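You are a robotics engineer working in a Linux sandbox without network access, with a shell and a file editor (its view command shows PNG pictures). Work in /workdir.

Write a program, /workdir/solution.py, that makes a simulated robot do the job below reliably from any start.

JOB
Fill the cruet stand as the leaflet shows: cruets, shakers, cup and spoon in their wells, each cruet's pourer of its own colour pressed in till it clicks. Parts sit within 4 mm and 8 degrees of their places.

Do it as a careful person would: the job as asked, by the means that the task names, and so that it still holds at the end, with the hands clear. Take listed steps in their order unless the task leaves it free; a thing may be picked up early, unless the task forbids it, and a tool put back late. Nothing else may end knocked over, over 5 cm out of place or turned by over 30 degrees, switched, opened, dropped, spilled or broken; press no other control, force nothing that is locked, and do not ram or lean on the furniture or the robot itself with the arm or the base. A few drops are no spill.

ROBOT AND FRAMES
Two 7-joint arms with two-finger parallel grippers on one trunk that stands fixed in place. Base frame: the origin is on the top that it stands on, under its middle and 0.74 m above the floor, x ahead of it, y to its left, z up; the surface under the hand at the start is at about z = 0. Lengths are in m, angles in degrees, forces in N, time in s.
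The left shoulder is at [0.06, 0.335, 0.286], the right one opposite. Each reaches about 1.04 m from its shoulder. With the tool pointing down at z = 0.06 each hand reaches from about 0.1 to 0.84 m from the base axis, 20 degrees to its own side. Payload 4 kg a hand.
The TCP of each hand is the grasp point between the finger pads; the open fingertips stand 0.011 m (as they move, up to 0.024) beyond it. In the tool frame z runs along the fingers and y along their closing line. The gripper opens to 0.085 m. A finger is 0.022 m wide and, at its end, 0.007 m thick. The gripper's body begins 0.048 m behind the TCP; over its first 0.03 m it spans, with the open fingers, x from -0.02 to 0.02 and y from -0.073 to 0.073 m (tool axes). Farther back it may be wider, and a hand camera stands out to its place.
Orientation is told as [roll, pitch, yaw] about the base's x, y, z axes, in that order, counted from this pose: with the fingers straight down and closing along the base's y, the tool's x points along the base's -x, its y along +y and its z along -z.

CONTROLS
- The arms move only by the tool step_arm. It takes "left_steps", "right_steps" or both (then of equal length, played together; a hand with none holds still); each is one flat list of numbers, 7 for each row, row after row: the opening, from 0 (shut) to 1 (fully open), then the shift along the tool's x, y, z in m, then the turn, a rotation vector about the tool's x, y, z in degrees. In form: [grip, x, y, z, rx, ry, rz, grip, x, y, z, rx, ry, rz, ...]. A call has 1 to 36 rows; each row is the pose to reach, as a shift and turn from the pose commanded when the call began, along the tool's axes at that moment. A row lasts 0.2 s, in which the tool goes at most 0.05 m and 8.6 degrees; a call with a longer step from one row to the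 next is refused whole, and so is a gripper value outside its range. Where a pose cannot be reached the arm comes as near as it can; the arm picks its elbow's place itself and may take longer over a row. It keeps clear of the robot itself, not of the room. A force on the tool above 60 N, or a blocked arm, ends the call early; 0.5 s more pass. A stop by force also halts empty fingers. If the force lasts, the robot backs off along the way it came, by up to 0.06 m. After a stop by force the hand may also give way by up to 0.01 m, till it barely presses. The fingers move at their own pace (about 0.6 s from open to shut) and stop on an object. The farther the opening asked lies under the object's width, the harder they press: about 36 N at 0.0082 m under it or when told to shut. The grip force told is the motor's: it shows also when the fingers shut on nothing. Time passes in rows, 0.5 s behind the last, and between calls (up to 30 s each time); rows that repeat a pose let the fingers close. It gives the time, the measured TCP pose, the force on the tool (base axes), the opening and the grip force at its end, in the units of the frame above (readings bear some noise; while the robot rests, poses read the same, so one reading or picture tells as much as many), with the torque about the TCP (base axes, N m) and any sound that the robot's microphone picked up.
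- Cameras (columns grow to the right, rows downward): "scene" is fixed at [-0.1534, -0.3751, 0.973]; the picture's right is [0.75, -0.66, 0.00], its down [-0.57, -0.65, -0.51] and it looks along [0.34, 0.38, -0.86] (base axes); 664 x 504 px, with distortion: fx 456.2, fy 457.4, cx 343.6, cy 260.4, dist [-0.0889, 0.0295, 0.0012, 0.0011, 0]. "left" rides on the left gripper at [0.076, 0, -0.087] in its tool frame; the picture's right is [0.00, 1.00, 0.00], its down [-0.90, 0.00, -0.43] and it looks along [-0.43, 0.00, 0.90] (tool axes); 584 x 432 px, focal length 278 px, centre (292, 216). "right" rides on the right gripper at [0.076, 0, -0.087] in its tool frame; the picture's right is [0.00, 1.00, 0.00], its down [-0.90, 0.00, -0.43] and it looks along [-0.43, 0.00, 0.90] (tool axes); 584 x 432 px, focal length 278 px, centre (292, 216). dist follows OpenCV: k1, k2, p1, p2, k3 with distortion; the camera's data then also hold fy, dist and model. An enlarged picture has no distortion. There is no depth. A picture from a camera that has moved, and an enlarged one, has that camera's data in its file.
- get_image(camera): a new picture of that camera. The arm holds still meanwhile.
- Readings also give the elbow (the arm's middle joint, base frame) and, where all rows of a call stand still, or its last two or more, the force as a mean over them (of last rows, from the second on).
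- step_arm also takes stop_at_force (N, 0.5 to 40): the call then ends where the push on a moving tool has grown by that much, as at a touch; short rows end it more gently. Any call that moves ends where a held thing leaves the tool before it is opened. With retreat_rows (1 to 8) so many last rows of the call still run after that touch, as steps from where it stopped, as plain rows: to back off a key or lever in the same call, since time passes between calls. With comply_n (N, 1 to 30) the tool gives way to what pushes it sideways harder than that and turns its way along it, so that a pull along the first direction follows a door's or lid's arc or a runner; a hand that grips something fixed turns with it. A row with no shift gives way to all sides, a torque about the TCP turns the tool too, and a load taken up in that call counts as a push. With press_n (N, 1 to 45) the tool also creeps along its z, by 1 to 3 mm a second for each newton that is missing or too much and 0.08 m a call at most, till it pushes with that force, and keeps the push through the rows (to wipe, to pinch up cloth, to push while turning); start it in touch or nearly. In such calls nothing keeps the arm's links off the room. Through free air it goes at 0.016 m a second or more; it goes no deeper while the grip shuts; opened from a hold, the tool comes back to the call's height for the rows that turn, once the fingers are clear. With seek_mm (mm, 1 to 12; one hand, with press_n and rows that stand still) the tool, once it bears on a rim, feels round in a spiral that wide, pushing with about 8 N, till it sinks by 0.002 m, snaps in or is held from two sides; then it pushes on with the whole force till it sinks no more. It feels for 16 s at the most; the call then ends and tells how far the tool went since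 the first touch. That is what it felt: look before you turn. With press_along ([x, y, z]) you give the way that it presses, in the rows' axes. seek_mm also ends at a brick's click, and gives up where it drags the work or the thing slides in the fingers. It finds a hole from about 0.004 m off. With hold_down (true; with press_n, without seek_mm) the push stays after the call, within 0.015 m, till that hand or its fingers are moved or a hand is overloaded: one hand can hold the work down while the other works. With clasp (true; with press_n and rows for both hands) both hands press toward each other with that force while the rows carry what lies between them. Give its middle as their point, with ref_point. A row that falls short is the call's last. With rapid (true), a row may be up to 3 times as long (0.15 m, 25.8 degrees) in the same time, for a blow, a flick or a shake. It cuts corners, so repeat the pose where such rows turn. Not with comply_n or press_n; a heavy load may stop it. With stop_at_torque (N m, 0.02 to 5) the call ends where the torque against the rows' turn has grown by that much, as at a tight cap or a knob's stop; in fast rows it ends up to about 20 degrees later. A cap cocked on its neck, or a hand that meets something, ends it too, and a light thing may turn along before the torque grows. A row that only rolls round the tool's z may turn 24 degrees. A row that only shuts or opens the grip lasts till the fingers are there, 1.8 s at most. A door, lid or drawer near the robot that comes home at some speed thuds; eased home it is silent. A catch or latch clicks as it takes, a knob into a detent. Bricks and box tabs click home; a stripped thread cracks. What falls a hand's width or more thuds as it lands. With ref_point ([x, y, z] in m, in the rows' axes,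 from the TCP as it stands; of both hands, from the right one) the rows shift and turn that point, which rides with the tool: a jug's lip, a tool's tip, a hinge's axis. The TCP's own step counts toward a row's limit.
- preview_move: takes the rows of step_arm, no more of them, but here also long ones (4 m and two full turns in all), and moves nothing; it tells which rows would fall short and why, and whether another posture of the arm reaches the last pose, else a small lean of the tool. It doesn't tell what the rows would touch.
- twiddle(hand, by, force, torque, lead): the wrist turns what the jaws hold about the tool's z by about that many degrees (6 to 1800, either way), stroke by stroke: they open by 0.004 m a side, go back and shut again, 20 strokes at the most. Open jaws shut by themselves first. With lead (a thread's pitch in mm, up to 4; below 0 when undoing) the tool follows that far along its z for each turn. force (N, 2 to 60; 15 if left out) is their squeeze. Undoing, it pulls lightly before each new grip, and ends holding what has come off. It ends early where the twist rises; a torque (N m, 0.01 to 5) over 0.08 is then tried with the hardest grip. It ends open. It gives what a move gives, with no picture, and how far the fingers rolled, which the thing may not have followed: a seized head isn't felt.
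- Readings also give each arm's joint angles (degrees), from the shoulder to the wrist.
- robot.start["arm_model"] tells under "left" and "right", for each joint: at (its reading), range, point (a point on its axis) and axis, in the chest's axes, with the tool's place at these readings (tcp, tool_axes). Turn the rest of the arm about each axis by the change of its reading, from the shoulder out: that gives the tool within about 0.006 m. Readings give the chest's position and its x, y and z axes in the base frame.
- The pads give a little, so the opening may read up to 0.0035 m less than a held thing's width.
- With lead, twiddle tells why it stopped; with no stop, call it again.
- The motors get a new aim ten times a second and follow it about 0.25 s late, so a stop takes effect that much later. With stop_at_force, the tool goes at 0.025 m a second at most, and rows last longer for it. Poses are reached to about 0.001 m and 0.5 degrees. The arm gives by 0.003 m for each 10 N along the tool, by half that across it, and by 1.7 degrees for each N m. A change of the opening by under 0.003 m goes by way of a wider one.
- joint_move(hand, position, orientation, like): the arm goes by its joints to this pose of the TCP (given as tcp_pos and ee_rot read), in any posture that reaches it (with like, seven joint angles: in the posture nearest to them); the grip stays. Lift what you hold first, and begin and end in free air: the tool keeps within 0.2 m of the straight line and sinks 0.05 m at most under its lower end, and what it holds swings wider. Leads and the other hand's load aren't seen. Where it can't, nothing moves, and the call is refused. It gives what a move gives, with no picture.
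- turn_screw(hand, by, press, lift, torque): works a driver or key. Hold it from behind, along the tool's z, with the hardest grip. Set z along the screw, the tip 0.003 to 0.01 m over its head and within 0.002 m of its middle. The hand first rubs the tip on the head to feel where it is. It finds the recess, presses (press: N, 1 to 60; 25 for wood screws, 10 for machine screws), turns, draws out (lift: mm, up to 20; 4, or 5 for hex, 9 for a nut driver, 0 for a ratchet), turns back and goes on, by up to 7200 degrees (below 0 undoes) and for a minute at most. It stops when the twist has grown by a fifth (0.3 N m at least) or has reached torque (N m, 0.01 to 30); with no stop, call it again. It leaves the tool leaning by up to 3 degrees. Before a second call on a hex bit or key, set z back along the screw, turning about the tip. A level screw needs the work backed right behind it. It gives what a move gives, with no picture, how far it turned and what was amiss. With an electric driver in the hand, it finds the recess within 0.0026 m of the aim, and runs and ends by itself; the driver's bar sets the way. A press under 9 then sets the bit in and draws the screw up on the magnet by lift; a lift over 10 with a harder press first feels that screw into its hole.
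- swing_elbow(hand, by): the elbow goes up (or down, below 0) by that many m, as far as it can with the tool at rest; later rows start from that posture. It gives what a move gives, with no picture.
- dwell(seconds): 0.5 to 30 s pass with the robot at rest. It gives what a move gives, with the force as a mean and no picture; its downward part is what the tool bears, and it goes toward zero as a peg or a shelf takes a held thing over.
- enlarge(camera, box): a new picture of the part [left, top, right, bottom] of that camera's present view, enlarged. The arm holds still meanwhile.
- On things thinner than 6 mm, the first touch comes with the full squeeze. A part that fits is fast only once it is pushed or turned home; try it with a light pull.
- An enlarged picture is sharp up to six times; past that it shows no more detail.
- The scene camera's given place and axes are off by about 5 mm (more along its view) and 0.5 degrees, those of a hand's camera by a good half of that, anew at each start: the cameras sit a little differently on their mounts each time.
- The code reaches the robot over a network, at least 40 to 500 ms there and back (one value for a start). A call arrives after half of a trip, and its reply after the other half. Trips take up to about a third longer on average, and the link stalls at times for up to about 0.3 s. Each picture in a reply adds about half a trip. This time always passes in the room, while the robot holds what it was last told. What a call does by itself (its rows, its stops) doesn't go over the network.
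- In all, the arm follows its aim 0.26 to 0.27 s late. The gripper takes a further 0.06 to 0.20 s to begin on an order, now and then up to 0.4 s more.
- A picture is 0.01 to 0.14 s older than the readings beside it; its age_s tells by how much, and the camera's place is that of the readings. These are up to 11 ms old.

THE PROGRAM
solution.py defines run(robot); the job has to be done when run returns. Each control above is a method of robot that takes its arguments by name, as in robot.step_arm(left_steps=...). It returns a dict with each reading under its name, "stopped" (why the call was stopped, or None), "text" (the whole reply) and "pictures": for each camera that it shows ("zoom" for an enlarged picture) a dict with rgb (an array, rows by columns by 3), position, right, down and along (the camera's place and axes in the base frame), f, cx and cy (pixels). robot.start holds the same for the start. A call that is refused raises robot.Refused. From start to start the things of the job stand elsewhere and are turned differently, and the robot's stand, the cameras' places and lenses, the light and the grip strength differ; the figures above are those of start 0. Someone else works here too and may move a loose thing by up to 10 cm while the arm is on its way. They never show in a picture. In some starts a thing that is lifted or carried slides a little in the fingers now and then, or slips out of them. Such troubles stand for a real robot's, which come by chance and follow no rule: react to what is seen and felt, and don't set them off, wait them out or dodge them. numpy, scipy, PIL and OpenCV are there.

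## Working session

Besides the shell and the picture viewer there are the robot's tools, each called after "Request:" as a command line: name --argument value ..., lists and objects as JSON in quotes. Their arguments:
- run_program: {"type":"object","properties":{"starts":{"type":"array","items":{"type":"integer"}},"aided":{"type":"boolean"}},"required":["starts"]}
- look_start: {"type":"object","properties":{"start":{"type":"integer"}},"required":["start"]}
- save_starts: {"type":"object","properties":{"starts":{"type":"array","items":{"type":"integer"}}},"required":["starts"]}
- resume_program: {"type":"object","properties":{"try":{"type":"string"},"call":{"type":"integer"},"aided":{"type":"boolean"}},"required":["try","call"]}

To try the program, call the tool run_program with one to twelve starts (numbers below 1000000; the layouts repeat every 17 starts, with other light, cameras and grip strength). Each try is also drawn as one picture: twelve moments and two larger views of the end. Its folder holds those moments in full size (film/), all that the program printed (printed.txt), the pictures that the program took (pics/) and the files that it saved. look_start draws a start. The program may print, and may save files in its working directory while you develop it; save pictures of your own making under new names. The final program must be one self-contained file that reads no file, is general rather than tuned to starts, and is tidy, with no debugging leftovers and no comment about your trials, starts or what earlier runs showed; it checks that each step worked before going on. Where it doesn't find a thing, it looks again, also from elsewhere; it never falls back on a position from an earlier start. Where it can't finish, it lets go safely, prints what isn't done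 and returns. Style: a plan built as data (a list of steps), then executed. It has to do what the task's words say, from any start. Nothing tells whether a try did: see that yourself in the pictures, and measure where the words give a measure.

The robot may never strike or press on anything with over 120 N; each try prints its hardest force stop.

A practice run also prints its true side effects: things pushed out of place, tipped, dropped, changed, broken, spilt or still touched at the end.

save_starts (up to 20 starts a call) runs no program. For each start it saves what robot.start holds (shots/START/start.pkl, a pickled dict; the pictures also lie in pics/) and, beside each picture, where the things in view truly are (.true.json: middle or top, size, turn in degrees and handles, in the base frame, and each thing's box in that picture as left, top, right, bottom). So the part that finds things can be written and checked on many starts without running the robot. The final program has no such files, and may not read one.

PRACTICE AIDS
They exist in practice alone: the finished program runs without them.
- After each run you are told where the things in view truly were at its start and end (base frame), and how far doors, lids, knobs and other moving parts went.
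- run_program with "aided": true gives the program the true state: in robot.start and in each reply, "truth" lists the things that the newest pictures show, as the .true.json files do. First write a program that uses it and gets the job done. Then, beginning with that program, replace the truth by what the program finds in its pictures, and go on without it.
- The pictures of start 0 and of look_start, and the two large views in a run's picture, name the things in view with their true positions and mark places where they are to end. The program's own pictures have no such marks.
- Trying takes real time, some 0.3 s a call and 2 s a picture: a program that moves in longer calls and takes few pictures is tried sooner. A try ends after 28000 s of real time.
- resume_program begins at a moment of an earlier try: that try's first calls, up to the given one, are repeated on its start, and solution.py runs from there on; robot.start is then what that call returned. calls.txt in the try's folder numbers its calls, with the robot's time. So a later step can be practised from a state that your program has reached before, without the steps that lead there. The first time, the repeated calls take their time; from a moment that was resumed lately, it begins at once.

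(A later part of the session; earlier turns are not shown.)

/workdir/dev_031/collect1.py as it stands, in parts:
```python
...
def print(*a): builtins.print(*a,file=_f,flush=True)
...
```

```bash
cd /workdir && cp solution.py solution_032.py && rm -rf dev_032 && cp -r dev dev_032 && cat > solution.py <<'EOF'
def run(robot):
    print(robot.start["text"][:900])
EOF
sed -n 525,545p runs/032_start100/calls.txt; sed -n 1320,1450p solution_032.py
```

```text
525 975.7 s dwell
526 979.2 s step_arm
527 981.3 s joint_move
528 983.4 s joint_move
529 985.3 s joint_move
530 986.7 s dwell
531 987.1 s enlarge
532 990.5 s joint_move
533 992.8 s joint_move
534 995.4 s joint_move
535 997.1 s joint_move
536 1002.3 s joint_move
537 1005.2 s joint_move
538 1008.3 s joint_move
539 1011.5 s joint_move
540 1014.6 s joint_move
541 1016.0 s dwell
542 1017.7 s joint_move
543 1019.6 s joint_move
544 1021.1 s dwell
545 1021.5 s enlarge
def steps(a, b, stride):
    return np.linspace(a, b, int(np.abs(b - a).max() / stride) + 2)


class Router:
    """Finds postures from an arm's present one to a goal, such that the joints may go straight between them."""
    MARGIN, LOW, HIGH = 18 * MM, 0.38, 0.66

    def __init__(self, arm, goal):
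        self.arm, self.kinematics, self.ends = arm, arm.kinematics, np.array([arm.posture, goal])
        self.spheres, self.things = arm.spheres(), arm.room.without()
        self.partner_body = np.vstack([arm.partner.body(), arm.partner.load_capsules()])
        self.ceiling = self.HIGH if arm.load is None else self.LOW
        self.tight = np.minimum(self.spare(self.ends), 0) - 2 * MM

    def spare(self, q):
        joints, tools = self.kinematics.skeleton(q)
        return np.stack([self.arm.room.hand_gaps(tools, self.spheres, self.things) - self.MARGIN,
                         self.arm.link_gaps(joints, tools, self.things, self.partner_body),
                         self.ceiling - tools[:, 2, 3],
                         (self.kinematics.slack(q) - 3) * MM,
                         (np.abs(q[:, None] - self.arm.bumps).max(2).min(1, initial=99) - 12) * MM], 1)

    def free(self, q):
        """Which postures have room; near an end that has little, little will do."""
        gone = np.abs(q[:, None] - self.ends).max(2)[..., None]
        return (self.spare(q) > np.minimum(self.tight + 0.2 * MM * gone, 0).min(1)).all(1)

    def clear(self, *way):
        q = np.vstack([steps(a, b, 2) for a, b in itertools.pairwise(way)])
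        return all(self.free(q[i::4]).all() for i in range(min(4, len(q))))

    def drawn(self, q, places, heights):
        """These postures with the hand drawn over some places, and the lowest of hand and load to some heights."""
        for _ in range(4):
            tools = self.kinematics.forward(q)[2]
            lows = (carry(tools, self.spheres[:, :3])[..., 2] - self.spheres[:, 3]).min(-1)
            lacks = np.column_stack([places - tools[:, :2, 3], heights - lows])
            q = self.kinematics.follow(q, shifted(tools, lacks / np.maximum(norm(lacks) / 0.12, 1)[:, None]), 2)
        return q

    def plain_ways(self):
        """Ways up, across and down, the best first: a load stays as low as it can, an empty hand goes straight."""
        tools = self.kinematics.forward(self.ends)[2]
        lows = (carry(tools, self.spheres[:, :3])[..., 2] - self.spheres[:, 3]).min(-1)
        fine, bulges = int(np.ptp(self.ends, axis=0).max() / 30) + 3, (0, 0.12, -0.1)
        if self.arm.load is None:
            choices = itertools.product((2, fine), (0.15, 0.2, 0.26, 0.32, 0.09, 0), bulges)
        else:
            choices = itertools.product([fine], (0.04, 0.065, 0.09, 0.125, 0.16, 0.2, 0.24, 0), bulges)
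        for count, height, bulge in choices:
            if count > 2 or not bulge:
                places = np.linspace(*tools[:, :2, 3], count)
                places[:, 0] += bulge * np.sin(np.linspace(0, np.pi, count))
                heights = np.linspace(*np.maximum(lows, height), count)
                yield [self.ends[0], *self.drawn(np.linspace(*self.ends, count), places, heights), self.ends[1]]

    def way(self, direct):
        """A way, or None."""
        if not (way := next((way for way in self.plain_ways() if direct and self.clear(*way)), None)):
            way = self.search()
            for _ in range(50 if way else 0):
                i, j = sorted(self.arm.random.choice(len(way), 2, replace=False))
                if j > i + 1 and self.clear(way[i], way[j]):
                    del way[i + 1:j]
        return way and [way[0], *(q for q in way[1:-1] if np.abs(q - self.ends).max(1).min() > 0.5), way[-1]]

    def grow(self, tree, aim, reach):
        """Extend a tree of ways from its nearest end towards a posture; the new way, if it got anywhere."""
        way = tree[norm(np.array([way[-1] for way in tree]) - aim).argmin()]
        q = steps(way[-1], aim, 2)[1:reach]
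        if count := np.append(self.free(q), False).argmin():
            tree.append(way + [q[count - 1]])
        return tree[-1] if count else None

    def search(self):
        """Grow random trees from both ends till they meet; where a load finds no low way, it may go high."""
        random, trees = self.arm.random, [[[end]] for end in self.ends]
        for attempt in range(2000):
            side = attempt % 2
            if attempt > 800:
                self.ceiling = self.HIGH
            if random.random() < 0.4:
                aim = trees[side][random.integers(len(trees[side]))][-1] + random.normal(0, 12, 7)
            else:
                aim = np.average(self.ends, 0, random.random(2)) + random.normal(0, min(12 + attempt / 6, 55), 7)
            aim = np.clip(aim, *(self.kinematics.limits + [8, -8]).T)
            place = self.kinematics.forward(aim)[2][:2, 3]
            aim = self.drawn(aim[None], np.clip(place, [0.15, -0.4], [0.55, 0.5]),
                             random.uniform(0.04, self.ceiling - 0.15))
            if first := self.grow(trees[side], aim[0], 20):
                second = self.grow(trees[1 - side], first[-1], 60)
                if second and np.allclose(first[-1], second[-1]):
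                    return (first + second[-2::-1])[::-1 if side else 1]
        return None


# ---------------------------------------------------------------- choosing grasps and viewpoints

# Where a shape may be held, in mm and degrees: the height on its axis, its width there, how far the
# fingertips go past that point, the slants of the tool from the axis, and a cost.
HOLDS = {
    CRUET: [(112, 26.2, 9, (0,), 0), (112, 26.2, 9, (15,), 1.5), (113, 26.2, 7, (30, 45), 2),
            (62, 44, 11, (45, 60, 75, 90, 105, 125), 1.5)],
    POURER: [(22, 26.8, 6.5, (0,), 0), (22, 26.8, 6.5, (15,), 0.3), (22, 26.8, 5, (30,), 0.6),
             (22.5, 26.8, 3.5, (45,), 1), (27, 26.8, 6, (60, 75), 0.8), (26, 26.8, 6, (90,), 0.8),
             (26, 26.8, 3, (60, 90), 2.5), (46, 7.6, 5, (0, 30, 60, 90), 7), (20, 26.8, 4, (120, 150), 1)],
    SHAKER: [(54, 35, 12, (0, 15), 0), (50, 35, 8, (30, 60, 75, 90), 0.2), (50, 35, 6, (45,), 0.3),
             (25, 35, 6, (90, 110), 1.5), (20, 35, 7, (135,), 1)],
    CUP: [(52, 57.6, 14, (0, 15), 0), (51, 57.6, 11, (30, 45, 60, 75, 90), 0.3), (18, 50, 10, (110, 135), 1)],
    SPOON: [(69, 14, 1, (45,), 0), (70, 14, 2.5, (52,), 0), (71, 14, 4, (60,), 0), (74, 14, 6.5, (75, 90), 0),
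            (69, 14, 6, (45, 60), -0.5), (65, 14, 1, (37,), 0), (60, 14, 0, (30,), 0.5), (52, 14, -3.5, (24,), 4),
            (74, 14, 3, (110, 130), 0), (45, 14, 4, (75, 90), 1), (45, 14, 1, (110,), 1), (45, 14, -3, (130,), 2),
            (74, 14, 2.5, (90,), 2), (22, 14, 1, (60, 90, 120), 4),
            (110.5, 45, 8, (0, 15, 30, 45, 60, 90), 9), (110.5, 45, 3.5, (60, 90), 10)],
}
# The same for a spoon that is awkward to get at, each with the turns that take the tool round the spoon.
ODD_SPOON_HOLDS = [
    (turn(EZ, [180]), [(32, 14, -1.5, (90,), 0), (45, 14, -1.5, (90,), 1), (110.5, 45, -1.5, (90,), 6)]),
    (turn(EZ, [-20, 20]), [(height, 14, 1, (60, 90, 120), 12) for height in (22, 48, 70)]),
    (turn(EY, [-36, -18, 18, 36]), [(110.5, 45, 6, (55, 90, 125), 12)]),
]
FINGER_ROOM, RELEASE_ROOM = 12 * MM, 9 * MM
BACK_OFF, LIFT = 50 * MM, 50 * MM
EASY, HOPELESS = 10, 60
ROLLS = frame(0 * EX, turn(EZ, np.arange(0, 360, 15)))
ATTITUDES = np.vstack([(turn(EZ, side) @ turn(EY, lean) @ turn(EZ, -side)) @ turn(EZ, np.arange(0, 360, 30)) @ DOWN
                       for lean, side in [(0, 0), *itertools.product((14, 28, 42, 56), range(0, 360, 30))]])
MEETINGS = flat(0.36, 0, np.arange(0, 360, 30), 0.25)
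Pick = collections.namedtuple("Pick", "cost arm grasp posture rest relayed", defaults=[None, False])
Place = collections.namedtuple("Place", "cost goal posture")
```

Request:
resume_program --try "032_start100" --call 534

```text
start 100: the program ran to its end; ended at 995 s after 0 calls; force stops 0; side effects: ds syrup pourer is still touched; picture: runs/033_start100/film.png
truly, at the start (base frame, m): cruet stand middle [0.245, 0.163, 0.019], turned 74.0 degrees; oil cruet middle [0.446, 0.524, 0.071], turned 14.0 degrees; balsamic cruet middle [0.376, 0.557, 0.071], turned 29.0 degrees; lemon cruet middle [0.185, 0.36, 0.059], turned 124.0 degrees; syrup cruet middle [0.47, 0.442, 0.071], turned 51.0 degrees; steel mixing cup middle [0.467, -0.166, 0.04], turned 125.0 degrees; steel tablespoon middle [0.371, -0.095, 0.016], turned 121.0 degrees; salt shaker middle [0.211, 0.513, 0.035], turned -54.0 degrees; pepper shaker middle [0.4, 0.273, 0.035], turned 129.0 degrees; green pourer middle [0.395, -0.276, 0.041], turned -96.0 degrees; purple pourer middle [0.474, -0.269, 0.041], turned -180.0 degrees; yellow pourer middle [0.451, -0.013, 0.029], turned -51.0 degrees; orange pourer middle [0.214, -0.149, 0.029], turned 45.0 degrees; leaflet middle [0.608, 0.132, 0.133], turned -88.0 degrees; drying board middle [0.35, -0.156, 0.018], turned -86.0 degrees; bamboo board middle [0.356, 0.453, 0.006], turned -90.0 degrees
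truly, at the end (base frame, m): cruet stand middle [0.245, 0.163, 0.019], turned 74.0 degrees; oil cruet middle [0.175, 0.079, 0.073], turned 73.0 degrees; balsamic cruet middle [0.195, 0.144, 0.073], turned 73.0 degrees; lemon cruet middle [0.214, 0.208, 0.073], turned 74.0 degrees; syrup cruet middle [0.232, 0.272, 0.073], turned 74.0 degrees; steel mixing cup middle [0.467, -0.166, 0.04], turned 125.0 degrees; pepper shaker middle [0.4, 0.273, 0.035], turned 129.0 degrees; green pourer middle [0.175, 0.079, 0.147], turned 23.0 degrees; purple pourer middle [0.195, 0.144, 0.147], turned -106.0 degrees; yellow pourer middle [0.214, 0.208, 0.147], turned 23.0 degrees; orange pourer middle [0.232, 0.273, 0.196], turned 178.0 degrees; bamboo board middle [0.356, 0.453, 0.006], turned -90.0 degrees; leaflet middle [0.608, 0.132, 0.133], turned -88.0 degrees
clock: 995.0
left_tcp_pos: [0.2365, 0.2648, 0.2056]
left_ee_rot: [0.2, -29.6, 118.5]
left_ft_force: [-0.8, 0.0, 0.5]
left_torque: [-0.04, 0.03, -0.04]
left_width: 0.0266
left_grasp_force: 33.0
left_joint angles: [37.4, 13.3, -1.0, 121.3, 11.7, 73.5, 16.9]
left_elbow: [0.1393, 0.2781, 0.6953]
right_tcp_pos: [0.1056, -0.3001, 0.4333]
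right_ee_rot: [46.5, -30.9, 136.8]
right_ft_force: [0.6, 0.1, 0.6]
right_torque: [0.0, -0.02, 0.0]
right_width: 0.035
right_grasp_force: 0.0
right_joint angles: [-112.2, -64.2, -45.4, 105.2, 13.0, 113.9, 59.8]
right_elbow: [0.1961, 0.0238, 0.4604]
chest position: [-0.0, -0.0001, 0.2858]
chest axes: [[1.0, 0.0, 0.0], [0.0, 1.0, 0.0], [0.0, 0.0, 1.0]]
```

Request:
resume_program --try "032_start100" --call 536

```text
start 100: the program ran to its end; ended at 1002 s after 0 calls; force stops 0; side effects: ds syrup pourer is still touched; picture: runs/034_start100/film.png
truly, at the start (base frame, m): cruet stand middle [0.245, 0.163, 0.019], turned 74.0 degrees; oil cruet middle [0.446, 0.524, 0.071], turned 14.0 degrees; balsamic cruet middle [0.376, 0.557, 0.071], turned 29.0 degrees; lemon cruet middle [0.185, 0.36, 0.059], turned 124.0 degrees; syrup cruet middle [0.47, 0.442, 0.071], turned 51.0 degrees; steel mixing cup middle [0.467, -0.166, 0.04], turned 125.0 degrees; steel tablespoon middle [0.371, -0.095, 0.016], turned 121.0 degrees; salt shaker middle [0.211, 0.513, 0.035], turned -54.0 degrees; pepper shaker middle [0.4, 0.273, 0.035], turned 129.0 degrees; green pourer middle [0.395, -0.276, 0.041], turned -96.0 degrees; purple pourer middle [0.474, -0.269, 0.041], turned -180.0 degrees; yellow pourer middle [0.451, -0.013, 0.029], turned -51.0 degrees; orange pourer middle [0.214, -0.149, 0.029], turned 45.0 degrees; leaflet middle [0.608, 0.132, 0.133], turned -88.0 degrees; drying board middle [0.35, -0.156, 0.018], turned -86.0 degrees; bamboo board middle [0.356, 0.453, 0.006], turned -90.0 degrees
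truly, at the end (base frame, m): cruet stand middle [0.245, 0.163, 0.019], turned 74.0 degrees; oil cruet middle [0.175, 0.079, 0.073], turned 73.0 degrees; balsamic cruet middle [0.195, 0.144, 0.073], turned 73.0 degrees; lemon cruet middle [0.214, 0.208, 0.073], turned 74.0 degrees; syrup cruet middle [0.232, 0.272, 0.073], turned 74.0 degrees; steel mixing cup middle [0.467, -0.166, 0.04], turned 125.0 degrees; steel tablespoon middle [0.371, -0.095, 0.016], turned 121.0 degrees; salt shaker middle [0.211, 0.513, 0.035], turned -54.0 degrees; green pourer middle [0.175, 0.079, 0.147], turned 23.0 degrees; purple pourer middle [0.195, 0.144, 0.147], turned -106.0 degrees; yellow pourer middle [0.214, 0.208, 0.147], turned 23.0 degrees; orange pourer middle [0.232, 0.273, 0.196], turned 178.0 degrees; bamboo board middle [0.356, 0.453, 0.006], turned -90.0 degrees; leaflet middle [0.608, 0.132, 0.133], turned -88.0 degrees
clock: 1001.9
left_tcp_pos: [0.2364, 0.2648, 0.2055]
left_ee_rot: [0.2, -29.6, 118.5]
left_ft_force: [-0.8, 0.0, 0.5]
left_torque: [-0.04, 0.03, -0.04]
left_width: 0.0266
left_grasp_force: 33.0
left_joint angles: [37.4, 13.3, -1.0, 121.3, 11.7, 73.4, 16.9]
left_elbow: [0.1393, 0.2781, 0.6953]
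right_tcp_pos: [0.1358, -0.1023, 0.4203]
right_ee_rot: [16.0, 29.5, 22.1]
right_ft_force: [0.7, 0.1, 0.5]
right_torque: [0.0, -0.01, 0.0]
right_width: 0.035
right_grasp_force: 0.0
right_joint angles: [-32.3, 13.1, -86.6, 92.8, -16.8, 101.3, 140.8]
right_elbow: [0.1281, -0.3882, 0.6924]
the right upper arm leant on something, up to 23 N
chest position: [-0.0, -0.0001, 0.2858]
chest axes: [[1.0, 0.0, 0.0001], [0.0, 1.0, -0.0001], [-0.0001, 0.0001, 1.0]]
stops so far: 1
stopped (right hand): the arm was blocked (upper arm on something outside); the commanded pose is now the measured one
```

```bash
cd /workdir && sed -n 1106,1232p solution_032.py; sed -n 1264,1318p solution_032.py
```

```text
class Arm:
    """One arm with its gripper and camera: what it can reach, and its moves."""
    BULK_BEADS = beads(BULK)
    STAND_OFF = np.array([0, 0, 0, 0, 0, 0, 25]) * MM

    def __init__(self, robot, hand, readings, room):
        self.robot, self.hand, self.readings, self.room = robot, hand, readings, room
        self.kinematics = Kinematics(robot.start, hand)
        self.lens = Lens(robot.start["pictures"][hand], self.tool)
        self.random = np.random.default_rng(0)
        self.opening, self.load, self.partner = FULL_OPENING, None, None
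        self.parking = self.parked_body = None
        self.dead_ends = self.bumps = np.zeros((0, 7))
        room.admit(self.body())

    def reading(self, name):
        return np.array(self.readings[f"{self.hand}_{name}"], float)

    @property
    def tool(self):
        spin = Rotation.from_euler("xyz", self.reading("ee_rot"), degrees=True).as_matrix()
        return frame(self.reading("tcp_pos"), spin @ DOWN)

    @property
    def posture(self):
        return self.reading("joint angles")

    @property
    def width(self):
        return float(np.clip(self.reading("width"), 0, FULL_OPENING))

    @property
    def held(self):
        """The load, which is kept in the tool's frame, where it now is."""
        return self.load.at(self.tool @ self.load.pose)

    @property
    def grasp(self):
        return Grasp(inverse(self.load.pose), self.width, 0)

    @property
    def parked(self):
        return bool(apart(self.tool, self.parking[0])[0] < 0.02)

    def body(self, q=None, hand=BULK):
        """Capsules round the arm and its hand."""
        tool = self.tool if q is None else self.kinematics.forward(q)[2]
        return np.vstack([self.kinematics.capsules(self.posture if q is None else q), placed(tool, hand)])

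    def load_capsules(self):
        if self.load is None:
            return np.zeros((0, 7))
        skin = self.load.shape.skin
        return placed(self.held.pose, np.array([[0, 0, 0, 0, 0, skin[:, 2].max(), norm(skin[:, :2]).max()]]))

    def obstacle(self):
        """What the other arm has to keep clear of: an empty hand is parked first, one with a load stays."""
        if self.load is None:
            return self.parked_body
        return np.vstack([self.body(), self.load_capsules()]) + self.STAND_OFF

    def spheres(self):
        """The hand and its load."""
        hand = hand_beads(self.width)
        return hand if self.load is None else np.vstack([hand, np.pad(self.load.skin, ((0, 0), (0, 1)))])

    def link_gaps(self, joints, tools, things, partner_body):
        """For each skeleton, the room that the arm has to spare against the things, the walls and the robot."""
        links = joints[:, 1:4, None] + np.diff(joints, axis=1)[:, 1:, None] * np.linspace(0, 1, 8)[:, None]
        links, radii = links.reshape(-1, 24, 3), np.repeat(Kinematics.LINK_RADII[1:], 8)
        margins = np.repeat([20 * MM, 20 * MM, 6 * MM], 8)
        room = np.minimum(self.room.gaps(links, things, 0.12), self.room.wall_gaps(links) - 10 * MM) - radii - margins
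        points = np.hstack([links, carry(tools, self.BULK_BEADS[:, :3])])
        radii = np.append(radii, self.BULK_BEADS[:, 3])
        upper_arm = np.concatenate([joints[:, 1:2], joints[:, 2:3], np.full((len(joints), 1, 1), radii[0])], -1)
        return np.minimum.reduce([room[:, 2:].min(1), joints[:, 2, 0] - ELBOW_REAR, tools[:, 0, 3] - HAND_REAR,
                                  (capsule_gaps(points, partner_body[1:]) - radii).min(1) - 25 * MM,
                                  (capsule_gaps(points[:, 15:], upper_arm) - radii[15:]).min(1) - 20 * MM,
                                  (capsule_gaps(links, self.room.fixtures) - radii[:24])[:, 3:].min(1) - 12 * MM])

    def posture_for(self, tools, things, near=None, partner_body=None):
        """The cost and the best posture in which to begin a short way through these tool poses, or None."""
        kinematics = self.kinematics
        if not kinematics.may_reach(np.array(tools)).all():
            return None
        partner_body = self.partner.obstacle() if partner_body is None else partner_body
        first = q = kinematics.postures(tools[0])
        costs = np.abs(q - (self.posture if near is None else near)).max(1, initial=0) / 70
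        costs += 8 * np.sum(np.abs(q[:, None] - np.vstack([self.dead_ends, self.bumps])).max(2) < 40, 1)
        for i, tool in enumerate(tools):
            if not len(q):
                return None
            q, before = kinematics.follow(q, tool, 2) if i else q, q
            joints, poses = kinematics.skeleton(q)
            slack, gaps = kinematics.slack(q), self.link_gaps(joints, poses, things, partner_body)
            costs = costs + (np.maximum(22 - slack, 0) / 8 + np.maximum(0.035 - gaps, 0) / 0.02
                             + 4 * (0.71 - joints[:, 2, 2])) / len(tools)
            turning = apart(tools[i - 1], tool)[1] if i else 0
            good = (slack > 4) & (gaps > 0) & (np.abs(q - before).max(1) < 30 + turning)
            first, q, costs = first[good], q[good], costs[good]
        return (costs.min(), first[costs.argmin()]) if len(q) else None

    def slid(self):
        """The load as far down as it must have slid for the fingers to have closed so far."""
        pad = grid(np.linspace(-10, 10, 9) * MM, [0], fingertip(self.width) - np.arange(0, 36, 3) * MM)
        slides = np.arange(40)[:, None] * MM * -self.tool[2, :3]
        fits = sum(self.load.distance(pad + side * self.width * EY - slides[:, None]).min(1)
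                   for side in (-0.5, 0.5)) > -0.8 * MM
        return self.load.at(shifted(self.load.pose, slides[fits.argmax()]))

    def order(self, control, **arguments):
        width = self.width
        try:
            reply = getattr(self.robot, control)(**arguments)
        except self.robot.Refused as refusal:
            raise Refusal(f"{control} was refused: {refusal}") from None
        self.readings.update(reply)
        heard = reply.get("heard") or ""
        self.room.clicks += heard.count("snap") - heard.count("pop")
        if self.load is not None and self.width < 3 * MM:
            lost, self.load = self.held, None
            self.room.things[lost.name] = lost.at(shifted(lost.pose, -EZ * lost.low[2]))
            self.order("dwell", seconds=3)
            raise Mishap(f"the {lost.name} slipped out of the fingers")
        if self.load is not None and self.width < width - 4.5 * MM:
            self.load = self.slid()
        return reply
    def rows(self, rows, **options):
        rows = np.column_stack([np.full(len(rows), self.opening / FULL_OPENING), rows])
        return self.order("step_arm", **{f"{self.hand}_steps": rows.ravel().tolist()}, **options)

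    def through(self, tools, **options):
        """Go through tool poses that lie close together."""
        moves = inverse(self.tool) @ tools
        return self.rows(np.hstack([moves[:, :3, 3], np.degrees(to_vector(moves[:, :3, :3]))]), **options)

    def move(self, tool, pace=0.02, **options):
        """Go straight to a nearby tool pose."""
        distance, turning = apart(self.tool, tool)
        count = int(min(max(distance / pace, turning / 7), 32)) + 1
        return self.through(between(self.tool, tool, np.minimum(np.arange(1, count + 3) / count, 1)), **options)

    def rise(self, height, pace=5 * MM, force=15):
        """Go straight up, or down if the height is below 0, till a touch of this force."""
        return self.move(shifted(self.tool, EZ * height), pace, stop_at_force=force)

    def arrive(self, tool):
        """Go straight to a nearby tool pose in free air, closely."""
        for _ in range(3):
            distance, turning = apart(self.tool, tool)
            if distance < 0.35 * MM and turning < 0.25:
                return
            self.move(tool)
        if apart(self.tool, tool)[0] > 3 * MM:
            raise Mishap(f"the {self.hand} arm falls short")

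    def set_opening(self, width):
        self.opening = min(width, FULL_OPENING)
        if abs(self.opening - self.width) > 2 * MM:
            self.rows(np.zeros((1, 6)))
            self.order("dwell", seconds=0.5)

    def park(self):
        if not self.parked:
            self.travel(*self.parking)

    def picture(self, of=None, spare=1.35):
        """A view through the hand's camera; enlarged round some points, if they are given."""
        body = np.vstack([TRUNK, self.partner.body(hand=hand_capsules(self.partner.width)),
                          self.kinematics.capsules(self.posture)[:3],
                          placed(self.tool, hand_capsules(self.width)[:-2])])
        if of is None:
            body = np.vstack([body, self.load_capsules(), self.partner.load_capsules()])
            return View(self.robot.get_image(camera=self.hand)["pictures"][self.hand], self.lens, self.tool, body)
        eye = (self.tool @ self.lens.mount)[:3, 3]
        body = body[capsule_gaps(eye[None], body[:, None])[:, 0] < norm(of - eye).max()]
        pixels = self.lens.pixels(self.tool, of)
        size = self.lens.size * np.clip(spare * np.max(np.ptp(pixels, axis=0) / self.lens.size), 0.2, 1)
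        corner = np.clip((pixels.min(0) + pixels.max(0) - size) / 2, 0, self.lens.size - size)
        box = np.rint(np.append(corner, corner + size)).astype(int).tolist()
        return View(self.robot.enlarge(camera=self.hand, box=box)["pictures"]["zoom"], self.lens, self.tool, body)
```

View /workdir/runs/034_start100/film.png

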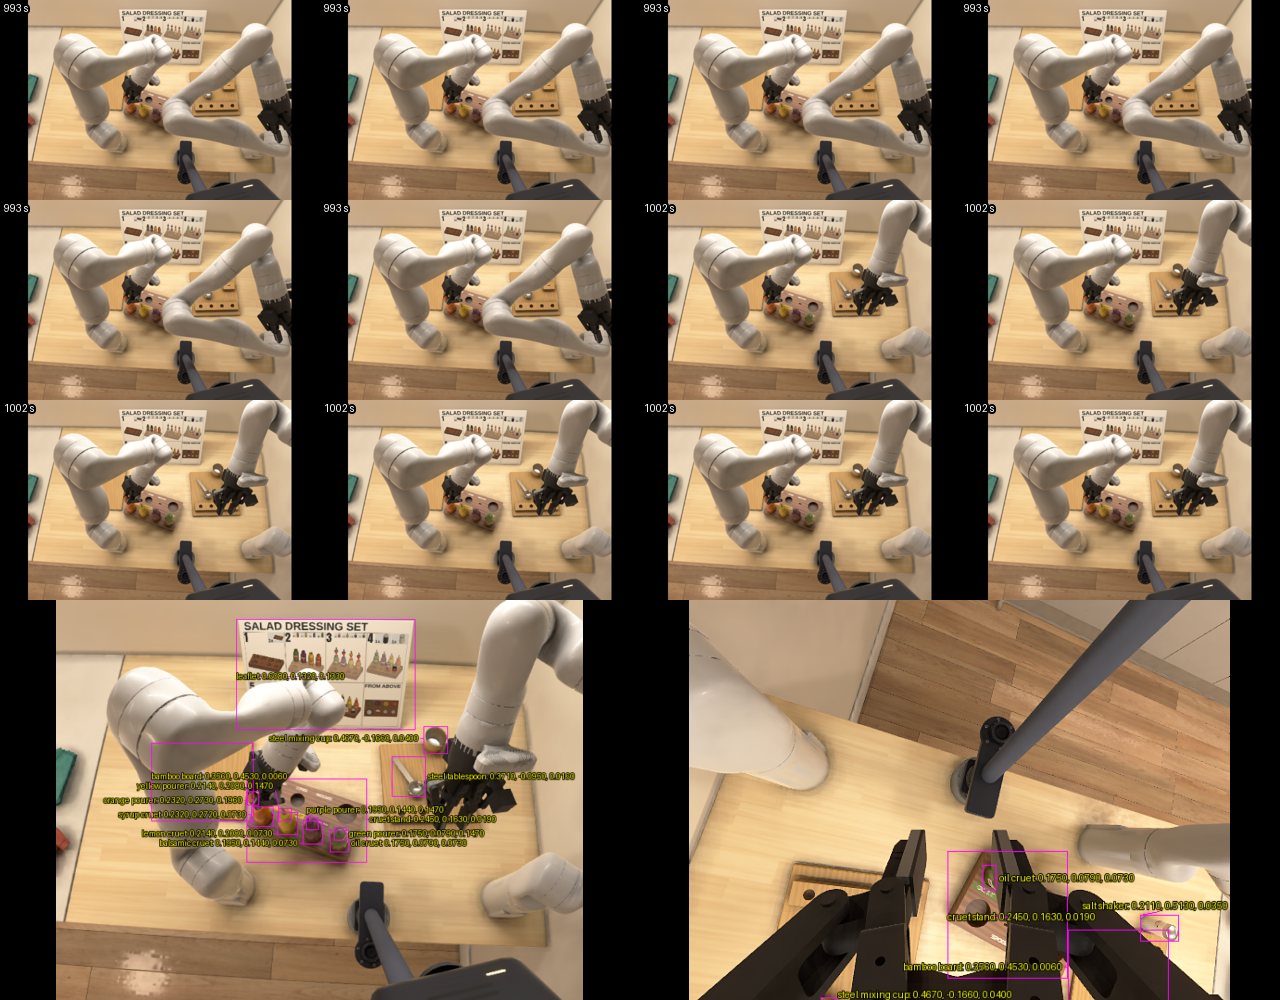

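Request:
resume_program --try "032_start100" --call 535

```text
start 100: the program ran to its end; ended at 997 s after 0 calls; force stops 0; side effects: ds syrup pourer is still touched; picture: runs/035_start100/film.png
truly, at the start (base frame, m): cruet stand middle [0.245, 0.163, 0.019], turned 74.0 degrees; oil cruet middle [0.446, 0.524, 0.071], turned 14.0 degrees; balsamic cruet middle [0.376, 0.557, 0.071], turned 29.0 degrees; lemon cruet middle [0.185, 0.36, 0.059], turned 124.0 degrees; syrup cruet middle [0.47, 0.442, 0.071], turned 51.0 degrees; steel mixing cup middle [0.467, -0.166, 0.04], turned 125.0 degrees; steel tablespoon middle [0.371, -0.095, 0.016], turned 121.0 degrees; salt shaker middle [0.211, 0.513, 0.035], turned -54.0 degrees; pepper shaker middle [0.4, 0.273, 0.035], turned 129.0 degrees; green pourer middle [0.395, -0.276, 0.041], turned -96.0 degrees; purple pourer middle [0.474, -0.269, 0.041], turned -180.0 degrees; yellow pourer middle [0.451, -0.013, 0.029], turned -51.0 degrees; orange pourer middle [0.214, -0.149, 0.029], turned 45.0 degrees; leaflet middle [0.608, 0.132, 0.133], turned -88.0 degrees; drying board middle [0.35, -0.156, 0.018], turned -86.0 degrees; bamboo board middle [0.356, 0.453, 0.006], turned -90.0 degrees
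truly, at the end (base frame, m): cruet stand middle [0.245, 0.163, 0.019], turned 74.0 degrees; oil cruet middle [0.175, 0.079, 0.073], turned 73.0 degrees; balsamic cruet middle [0.195, 0.144, 0.073], turned 73.0 degrees; lemon cruet middle [0.214, 0.208, 0.073], turned 74.0 degrees; syrup cruet middle [0.232, 0.272, 0.073], turned 74.0 degrees; steel mixing cup middle [0.467, -0.166, 0.04], turned 125.0 degrees; steel tablespoon middle [0.371, -0.095, 0.016], turned 121.0 degrees; salt shaker middle [0.211, 0.513, 0.035], turned -54.0 degrees; green pourer middle [0.175, 0.079, 0.147], turned 23.0 degrees; purple pourer middle [0.195, 0.144, 0.147], turned -106.0 degrees; yellow pourer middle [0.214, 0.208, 0.147], turned 23.0 degrees; orange pourer middle [0.232, 0.273, 0.196], turned 178.0 degrees; bamboo board middle [0.356, 0.453, 0.006], turned -90.0 degrees; leaflet middle [0.608, 0.132, 0.133], turned -88.0 degrees
clock: 996.8
left_tcp_pos: [0.2364, 0.2648, 0.2055]
left_ee_rot: [0.2, -29.6, 118.5]
left_ft_force: [-0.8, 0.0, 0.5]
left_torque: [-0.04, 0.03, -0.04]
left_width: 0.0266
left_grasp_force: 33.0
left_joint angles: [37.4, 13.3, -1.0, 121.3, 11.7, 73.4, 16.9]
left_elbow: [0.1393, 0.2781, 0.6953]
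right_tcp_pos: [0.0724, -0.2672, 0.4688]
right_ee_rot: [53.8, -32.2, 128.7]
right_ft_force: [0.7, 0.1, 0.5]
right_torque: [0.0, -0.01, 0.0]
right_width: 0.035
right_grasp_force: 0.0
right_joint angles: [-115.9, -70.7, -36.3, 104.2, 22.1, 113.6, 73.1]
right_elbow: [0.2271, 0.0298, 0.4164]
chest position: [-0.0, -0.0001, 0.2858]
chest axes: [[1.0, 0.0, 0.0], [0.0, 1.0, 0.0], [0.0, 0.0, 1.0]]
```

```bash
cd /workdir && sed -n 305,438p solution_032.py; sed -n 1055,1104p solution_032.py
```

```text
def fingertip(width):
    """How far the fingertips stand beyond the TCP at this opening."""
    return np.sqrt((57.15 * MM) ** 2 - (width / 2 - 6 * MM) ** 2) - 33.15 * MM


def finger_capsules(width):
    h, t = width / 2 / MM, fingertip(width) / MM
    bend_y, bend_z = np.interp(h, [0, 42.5], [56, 62]), np.interp(h, [0, 42.5], [-60, -88])
    one = np.array(
        [(x, h + 3.5, t - 3, x, h + 3.5, t - 36, 3.5) for x in (-8, 0, 8)]
        + [(x, h + 7, t - 14, x, h + 9, t - 38, 6) for x in (-5.5, 5.5)]
        + [(x, h + 9, t - 45, x, 13, -72, 8) for x in (-11, 11)]
        + [(0, h + 12, t - 44, 0, h + 22, t - 50, 11), (0, h + 22, t - 50, 0, bend_y, bend_z, 11),
           (0, bend_y, bend_z, 0, 31, -88, 11)])
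    return np.vstack([one, one * [1, -1, 1, 1, -1, 1, 1]]) * MM


PALM = np.array([(0, -24, -68, 0, 24, -68, 21), (0, -24, -88, 0, 24, -88, 23), (0, 0, -120, 0, 0, -150, 42),
                 (-41, 0, -92, -41, 0, -105, 20)]) * MM
CAMERA_BODY = np.array([(81, 0, -97, 50, 0, -120, 22), (56, -28, -150, 56, 28, -150, 27)]) * MM
BULK = np.array([(0, -50, -70, 0, 50, -70, 28), (0, 0, 0, 0, 0, -150, 40), (75, 0, -100, 50, 0, -150, 38)]) * MM


def placed(pose, capsules):
    return np.hstack([carry(pose, capsules[:, :3]), carry(pose, capsules[:, 3:6]), capsules[:, 6:]])


def beads(capsules):
    """Spheres (rows of a centre and a radius) that fill capsules."""
    rows = []
    for capsule in capsules:
        a, b, radius = capsule[:3], capsule[3:6], capsule[6]
        count = int(np.ceil(norm(b - a) / max(radius, 7 * MM))) + 1
        rows.append(np.column_stack([np.linspace(a, b, count), np.full(count, radius)]))
    return np.vstack(rows)


def hand_capsules(width):
    return np.vstack([finger_capsules(width), PALM, CAMERA_BODY])


def hand_beads(width):
    """The gripper as spheres, with a margin on its body."""
    return np.vstack([beads(finger_capsules(width)), beads(np.vstack([PALM, CAMERA_BODY])) + [0, 0, 0, 5 * MM]])


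class Kinematics:
    """One arm's joints, with elbow and wrist always bent the same way; every method takes many postures at once."""
    LINK_RADII = np.array([52, 56, 50, 46]) * MM

    def __init__(self, start, hand):
        model = start["arm_model"][hand]
        chest = frame(start["chest position"], np.transpose(start["chest axes"]))
        self.rest, self.limits = np.array(model["at"]), np.array(model["range"])
        self.limits[2], self.limits[5, 0] = (-112, 112), 6
        self.points = carry(chest, np.array(model["point"]))
        self.axes = unit(model["axis"]) @ chest[:3, :3].T
        self.tool = chest @ frame(model["tcp"], np.transpose(model["tool_axes"]))
        points, axes, self.upright = self.forward(np.zeros(7))
        self.signs = np.sign(axes @ (EY + EZ))
        self.shoulder = np.append(points[0, :2], points[1, 2])
        self.upper, self.fore, self.hand = np.diff([*points[1::2, 2], self.upright[2, 3]])

    def forward(self, q):
        """Points on the joints' axes, these axes, and the tool's pose."""
        a, skews = np.radians(q - self.rest)[..., None, None], np.moveaxis(SKEW @ self.axes.T, -1, 0)
        spins = np.eye(3) + np.sin(a) * skews + (1 - np.cos(a)) * (skews @ skews)
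        moves = frame(self.points - (spins @ self.points[..., None])[..., 0], spins)
        for i in range(1, 7):
            moves[..., i, :, :] = moves[..., i - 1, :, :] @ moves[..., i, :, :]
        points, axes = ((moves[..., :3, :3] @ v[..., None])[..., 0] for v in (self.points, self.axes))
        return points + moves[..., :3, 3], axes, moves[..., 6, :, :] @ self.tool

    def skeleton(self, q):
        """Foot, shoulder, elbow, wrist and flange, and the tool's pose."""
        points, _, tool = self.forward(q)
        fixed = np.broadcast_to([self.shoulder * [1, 1, 0], self.shoulder], q.shape[:-1] + (2, 3))
        flange = carry(tool, np.array([[0, 0, -0.16]]))
        return np.concatenate([fixed, points[..., 3:6:2, :], flange], -2), tool

    def capsules(self, q):
        joints = self.skeleton(q)[0]
        return np.column_stack([joints[:-1], joints[1:], self.LINK_RADII])

    def follow(self, q, goal, rounds=3):
        """The postures that the arm slides into on its way from q to nearby tool poses."""
        for _ in range(rounds):
            points, axes, tool = self.forward(q)
            rates = np.concatenate([np.cross(axes, tool[..., None, :3, 3] - points), axes], -1)
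            error = np.concatenate([goal[..., :3, 3] - tool[..., :3, 3],
                                    np.cross(tool[..., :3, :3], goal[..., :3, :3], axis=-2).sum(-1) / 2], -1)
            pull = np.linalg.solve(np.swapaxes(rates, -1, -2) @ rates + 1e-5 * np.eye(6), error[..., None])
            q = q + np.degrees(rates @ pull)[..., 0]
        return q

    def slack(self, q):
        """Degrees left to the nearest joint limit."""
        return np.minimum(q - self.limits[:, 0], self.limits[:, 1] - q).min(-1)

    def may_reach(self, goal):
        span = norm(goal[..., :3, 3] - self.hand * goal[..., :3, 2] - self.shoulder)
        return (span > 0.25) & (span < self.upper + self.fore - 0.012)

    def postures(self, goal, swings=np.arange(-75, 76, 15)):
        """All postures for one tool pose, with the elbow swung by these angles from the top."""
        if not self.may_reach(goal):
            return np.zeros((0, 7))
        wrist = goal[:3, 3] - self.hand * goal[:3, 2] - self.shoulder
        span, along = norm(wrist), unit(wrist)
        foot = (self.upper ** 2 - self.fore ** 2 + span ** 2) / (2 * span)
        top = unit(EZ - along[2] * along) * np.sqrt(self.upper ** 2 - foot ** 2)
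        elbow = foot * along + turn(along, swings) @ top

        def aim(direction, side):
            return (np.degrees(np.arctan2(side * direction[:, 1], side * direction[:, 0])),
                    side * angle(direction, EZ))

        found = []
        for shoulder_side in (1, -1):
            q1, q2 = aim(elbow, shoulder_side)
            spin = turn(EZ, q1) @ turn(EY, q2)
            q3, q4 = aim(np.einsum("nji,nj->ni", spin, wrist - elbow), 1)
            left = np.swapaxes(spin @ turn(EZ, q3) @ turn(EY, q4), 1, 2) @ goal[:3, :3] @ self.upright[:3, :3].T
            q5, q6 = aim(left[:, :, 2], self.signs[5])
            q7 = aim(left[:, 2] * [-1, 1, 1], self.signs[5])[0]
            found.append(np.stack([q1, q2, q3, q4, q5, q6, q7], 1) * self.signs)
        q = np.vstack(found)
        q = self.follow(q[self.slack(q) > 0], goal, 2)
        return q[(self.slack(q) > 3) & (norm(self.forward(q)[2][:, :3, 3] - goal[:3, 3]) < MM)]


# ---------------------------------------------------------------- pictures

Grasp = collections.namedtuple("Grasp", "tool width cost")


class Room:
    """What is known of the walls and of the things on the table, and how many pourers were heard to hold."""

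    def __init__(self):
        self.things, self.fixtures, self.clicks = {}, TRUNK, 0
        self.bounds = np.array([[0.0, -0.435], [0.68, 0.8]])
        self.unseen_height = 0.27

    def admit(self, body):
        """Take in an arm as it stands at first: its foot stays there, and no wall is where it is."""
        self.fixtures = np.vstack([self.fixtures, body[:1]])
        self.bounds[0, 1] = min(self.bounds[0, 1], (body[:, [1, 4]] - body[:, 6:]).min())
        self.bounds[1, 0] = max(self.bounds[1, 0], (body[:, [0, 3]] + body[:, 6:]).max())

    def without(self, *names):
        return [thing for name, thing in self.things.items() if name not in names]

    def wall_gaps(self, points):
        return np.minimum(points[..., 1] - self.bounds[0, 1], self.bounds[1, 0] - points[..., 0])

    def gaps(self, points, things, most=0.07):
        """Distance to the things, to the walls, and to whatever may lie beyond the table's left end."""
        next_table = beyond(self.bounds[1, 1] - points[..., 1], points[..., 2] - 0.09)
        return np.minimum.reduce([clearance(points, things, most), self.wall_gaps(points), next_table])

    def around(self, place, reach):
        return np.clip(place[:2] + np.array([[-reach], [reach]]), *self.bounds + np.array([[5, 5], [20, -5]]) * MM)

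    def hand_gaps(self, tools, spheres, things):
        """For each tool pose, the least clearance of these spheres of the tool's frame."""
        points = carry(tools, spheres[:, :3])
        gaps = np.minimum(self.gaps(points, things), points[..., 2] - self.unseen_height)
        if points[..., 0].min() < 0.2:
            gaps = np.minimum(gaps, capsule_gaps(points, self.fixtures) - 9 * MM)
        return (gaps - spheres[:, 3]).min(-1)


def capsule_gaps(points, capsules):
    """Distance from points (..., n, 3) to the nearest of some capsules (..., k, 7)."""
    starts, spans = capsules[..., :3], capsules[..., 3:6] - capsules[..., :3]
    lengths = np.sum(spans ** 2, -1)[..., None, :]
    along = points @ np.swapaxes(spans, -1, -2) - np.sum(starts * spans, -1)[..., None, :]
    squares = norm(points)[..., None] ** 2 - 2 * points @ np.swapaxes(starts, -1, -2) + norm(starts)[..., None, :] ** 2
    shares = np.clip(along / lengths, 0, 1)
    return (np.sqrt(np.abs(squares - shares * (2 * along - shares * lengths))) - capsules[..., None, :, 6]).min(-1)
```

```bash
cd /workdir && sed -n 80,200p dev/x_debug.py | grep -n -i -B3 -A22 "joint_move" | head -90; ls runs/031_start88
```

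```text
34-                _state["picture"] = r["pictures"]["zoom" if name == "enlarge" else k["camera"]]
35-            h = k.get("hand") or ("left" if "left_steps" in k else "right")
36-            opts = {a: b for a, b in k.items() if a in ("stop_at_force", "press_n", "seek_mm")}
37:            if name == "joint_move":
38-                _state["swings"] = _state.get("swings", 0) + 1
39-            if opts or r.get("stopped") or r.get("heard"):
40-                _say("call", _state["calls"], name, opts, np.array(r[h + "_tcp_pos"]) * 1e3, "F", r[h + "_ft_force"], "w%.1f" % (r[h + "_width"] * 1e3),
41-                     "heard:%s" % r["heard"] if r.get("heard") else "", ("STOP " + ("touch" if "changed by as much" in r["stopped"] else r["stopped"][:160])) if r.get("stopped") else "")
42-            return r
43-        return call
44-
45-
46-_picture, _balance = Arm.picture, Lens.balance
47-
48-
49-def _picture2(self, *a, **k):
50-    view = _picture(self, *a, **k)
51-    view.number = _state["views"]
52-    _state["views"] += 1
53-    p = dict(_state["picture"])
54-    p["rgb"] = cv2.imencode(".png", np.asarray(p["rgb"], np.uint8))[1].tobytes()
55-    _record("view", number=view.number, picture=p, hand=self.hand, tool=view.tool, body=view.body, mount=self.lens.mount, stretch=self.lens.stretch,
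56-            balance=getattr(self.lens, "balanced", None), call=_state["calls"], **_snapshot(_state["job"]))
57-    return view
58-
59-
calls.txt
film
film.png
log.txt
pics
printed.txt
solution.py
views.pkl
```

```bash
cd /workdir && python - <<'EOF'
L=[l.split() for l in open('runs/032_start103/calls.txt')]
t0=0;o=[]
for l in L:
    t=float(l[1]);o.append((int(l[0]),round(t-t0,1),l[3][:5]));t0=t
for a,b in((376,410),(483,526),(965,992),(1080,1098)):
    print(' '.join('%d:%s%.1f'%(n,k[0],d) for n,d,k in o[a:b]));print()
EOF
```

```text
377:j2.1 378:j1.9 379:d1.1 380:e0.1 381:j3.3 382:j2.7 383:j2.7 384:j2.6 385:j2.4 386:j2.4 387:j2.0 388:j2.0 389:d1.0 390:e0.1 391:j3.0 392:j9.2 393:j1.9 394:j1.7 395:j1.8 396:j1.7 397:j1.8 398:j1.7 399:j1.7 400:j1.8 401:j1.8 402:j1.7 403:j1.8 404:j1.8 405:j1.7 406:j1.8 407:d1.0 408:e0.1 409:j2.7 410:j2.5

484:j2.0 485:d1.0 486:e0.1 487:j4.2 488:j2.5 489:j2.7 490:j2.1 491:j1.6 492:j1.6 493:j1.6 494:j1.6 495:j1.7 496:j1.5 497:j1.6 498:j2.0 499:j1.6 500:j1.4 501:j1.7 502:j1.7 503:j1.7 504:j1.7 505:j1.6 506:j1.8 507:j1.7 508:d1.1 509:e0.2 510:j4.6 511:j1.7 512:j1.8 513:j1.6 514:j1.6 515:j1.7 516:j1.6 517:j1.6 518:j1.5 519:j1.5 520:j1.8 521:j1.4 522:j1.6 523:j1.5 524:d1.1 525:e0.0 526:j2.9

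966:j1.7 967:j1.7 968:j1.7 969:d1.1 970:e0.1 971:j9.4 972:j2.5 973:j2.3 974:j3.6 975:j3.2 976:j1.8 977:j1.7 978:j1.7 979:j1.6 980:d1.1 981:j1.3 982:j1.7 983:j1.6 984:j1.8 985:j2.0 986:j2.0 987:j1.9 988:j1.6 989:j1.4 990:d1.0 991:e0.1 992:j2.1

1081:j2.5 1082:j2.1 1083:j2.2 1084:d1.1 1085:e0.0 1086:g0.2 1087:j15.3 1088:j2.3 1089:j2.0 1090:j1.2 1091:j2.7 1092:j2.4 1093:j2.2 1094:j2.4 1095:j2.4 1096:d1.1 1097:e0.1 1098:g0.1
```

Request:
resume_program --try "032_start103" --call 974

```text
start 103: the program ran to its end; ended at 1509 s after 0 calls; force stops 0; side effects: ds spoon is still touched; picture: runs/036_start103/film.png
truly, at the start (base frame, m): cruet stand middle [0.277, -0.098, 0.019], turned 2.0 degrees; oil cruet middle [0.289, 0.386, 0.059], turned -101.0 degrees; balsamic cruet middle [0.246, 0.464, 0.022], turned -134.0 degrees; lemon cruet middle [0.14, 0.165, 0.022], turned 92.0 degrees; syrup cruet middle [0.415, 0.348, 0.059], turned 166.0 degrees; steel mixing cup middle [0.459, -0.266, 0.04], turned -154.0 degrees; steel tablespoon middle [0.32, -0.506, 0.012], turned 3.0 degrees; salt shaker middle [0.28, 0.12, 0.047], turned -151.0 degrees; pepper shaker middle [0.436, 0.175, 0.047], turned -93.0 degrees; green pourer middle [0.42, -0.552, 0.029], turned -10.0 degrees; yellow pourer middle [0.349, -0.272, 0.025], turned -92.0 degrees; orange pourer middle [0.368, -0.295, 0.041], turned -51.0 degrees; drying board middle [0.354, -0.375, 0.018], turned -89.0 degrees; leaflet middle [0.63, -0.084, 0.133], turned -89.0 degrees; bamboo board middle [0.359, 0.199, 0.006], turned -90.0 degrees
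truly, at the end (base frame, m): cruet stand middle [0.277, -0.098, 0.019], turned 2.0 degrees; oil cruet middle [0.174, -0.059, 0.073], turned 2.0 degrees; balsamic cruet middle [0.243, -0.057, 0.073], turned 0.0 degrees; lemon cruet middle [0.311, -0.055, 0.073], turned 3.0 degrees; syrup cruet middle [0.377, -0.053, 0.073], turned 2.0 degrees; steel mixing cup middle [0.185, -0.136, 0.042], turned 164.0 degrees; steel tablespoon middle [0.252, -0.121, 0.129], turned 0.0 degrees; salt shaker middle [0.363, 0.124, 0.047], turned -141.0 degrees; pepper shaker middle [0.378, -0.126, 0.049], turned -91.0 degrees; green pourer middle [0.174, -0.059, 0.147], turned 38.0 degrees; purple pourer middle [0.243, -0.057, 0.147], turned 80.0 degrees; yellow pourer middle [0.311, -0.055, 0.147], turned 67.0 degrees; orange pourer middle [0.377, -0.053, 0.147], turned -122.0 degrees; drying board middle [0.354, -0.375, 0.018], turned -89.0 degrees; leaflet middle [0.63, -0.084, 0.133], turned -89.0 degrees; bamboo board middle [0.359, 0.199, 0.006], turned -90.0 degrees
clock: 1508.6
left_tcp_pos: [0.2523, -0.1396, 0.1421]
left_ee_rot: [0.1, -30.2, 91.6]
left_ft_force: [1.0, 0.4, -0.4]
left_torque: [-0.03, 0.01, 0.01]
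left_width: 0.014
left_grasp_force: 33.5
left_joint angles: [77.6, 58.2, 14.2, 50.7, -1.6, 100.5, 21.5]
left_elbow: [0.1403, -0.0152, 0.5056]
right_tcp_pos: [0.3728, -0.0758, 0.4611]
right_ee_rot: [16.7, 63.8, -96.2]
right_ft_force: [0.6, -0.2, 0.1]
right_torque: [0.01, 0.01, -0.02]
right_width: 0.0236
right_grasp_force: 0.1
right_joint angles: [113.0, -53.3, 43.0, 124.0, 53.7, 36.0, -14.0]
right_elbow: [0.1952, -0.6351, 0.5417]
the right upper arm leant on something, up to 80 N
chest position: [-0.0002, -0.0001, 0.2858]
chest axes: [[1.0, -0.0001, 0.0001], [0.0001, 1.0, -0.0001], [-0.0001, 0.0001, 1.0]]
hardest press of base, trunk or arm so far: 75 N
stops so far: 1
stopped (right hand): the arm was blocked (upper arm on something outsid
```

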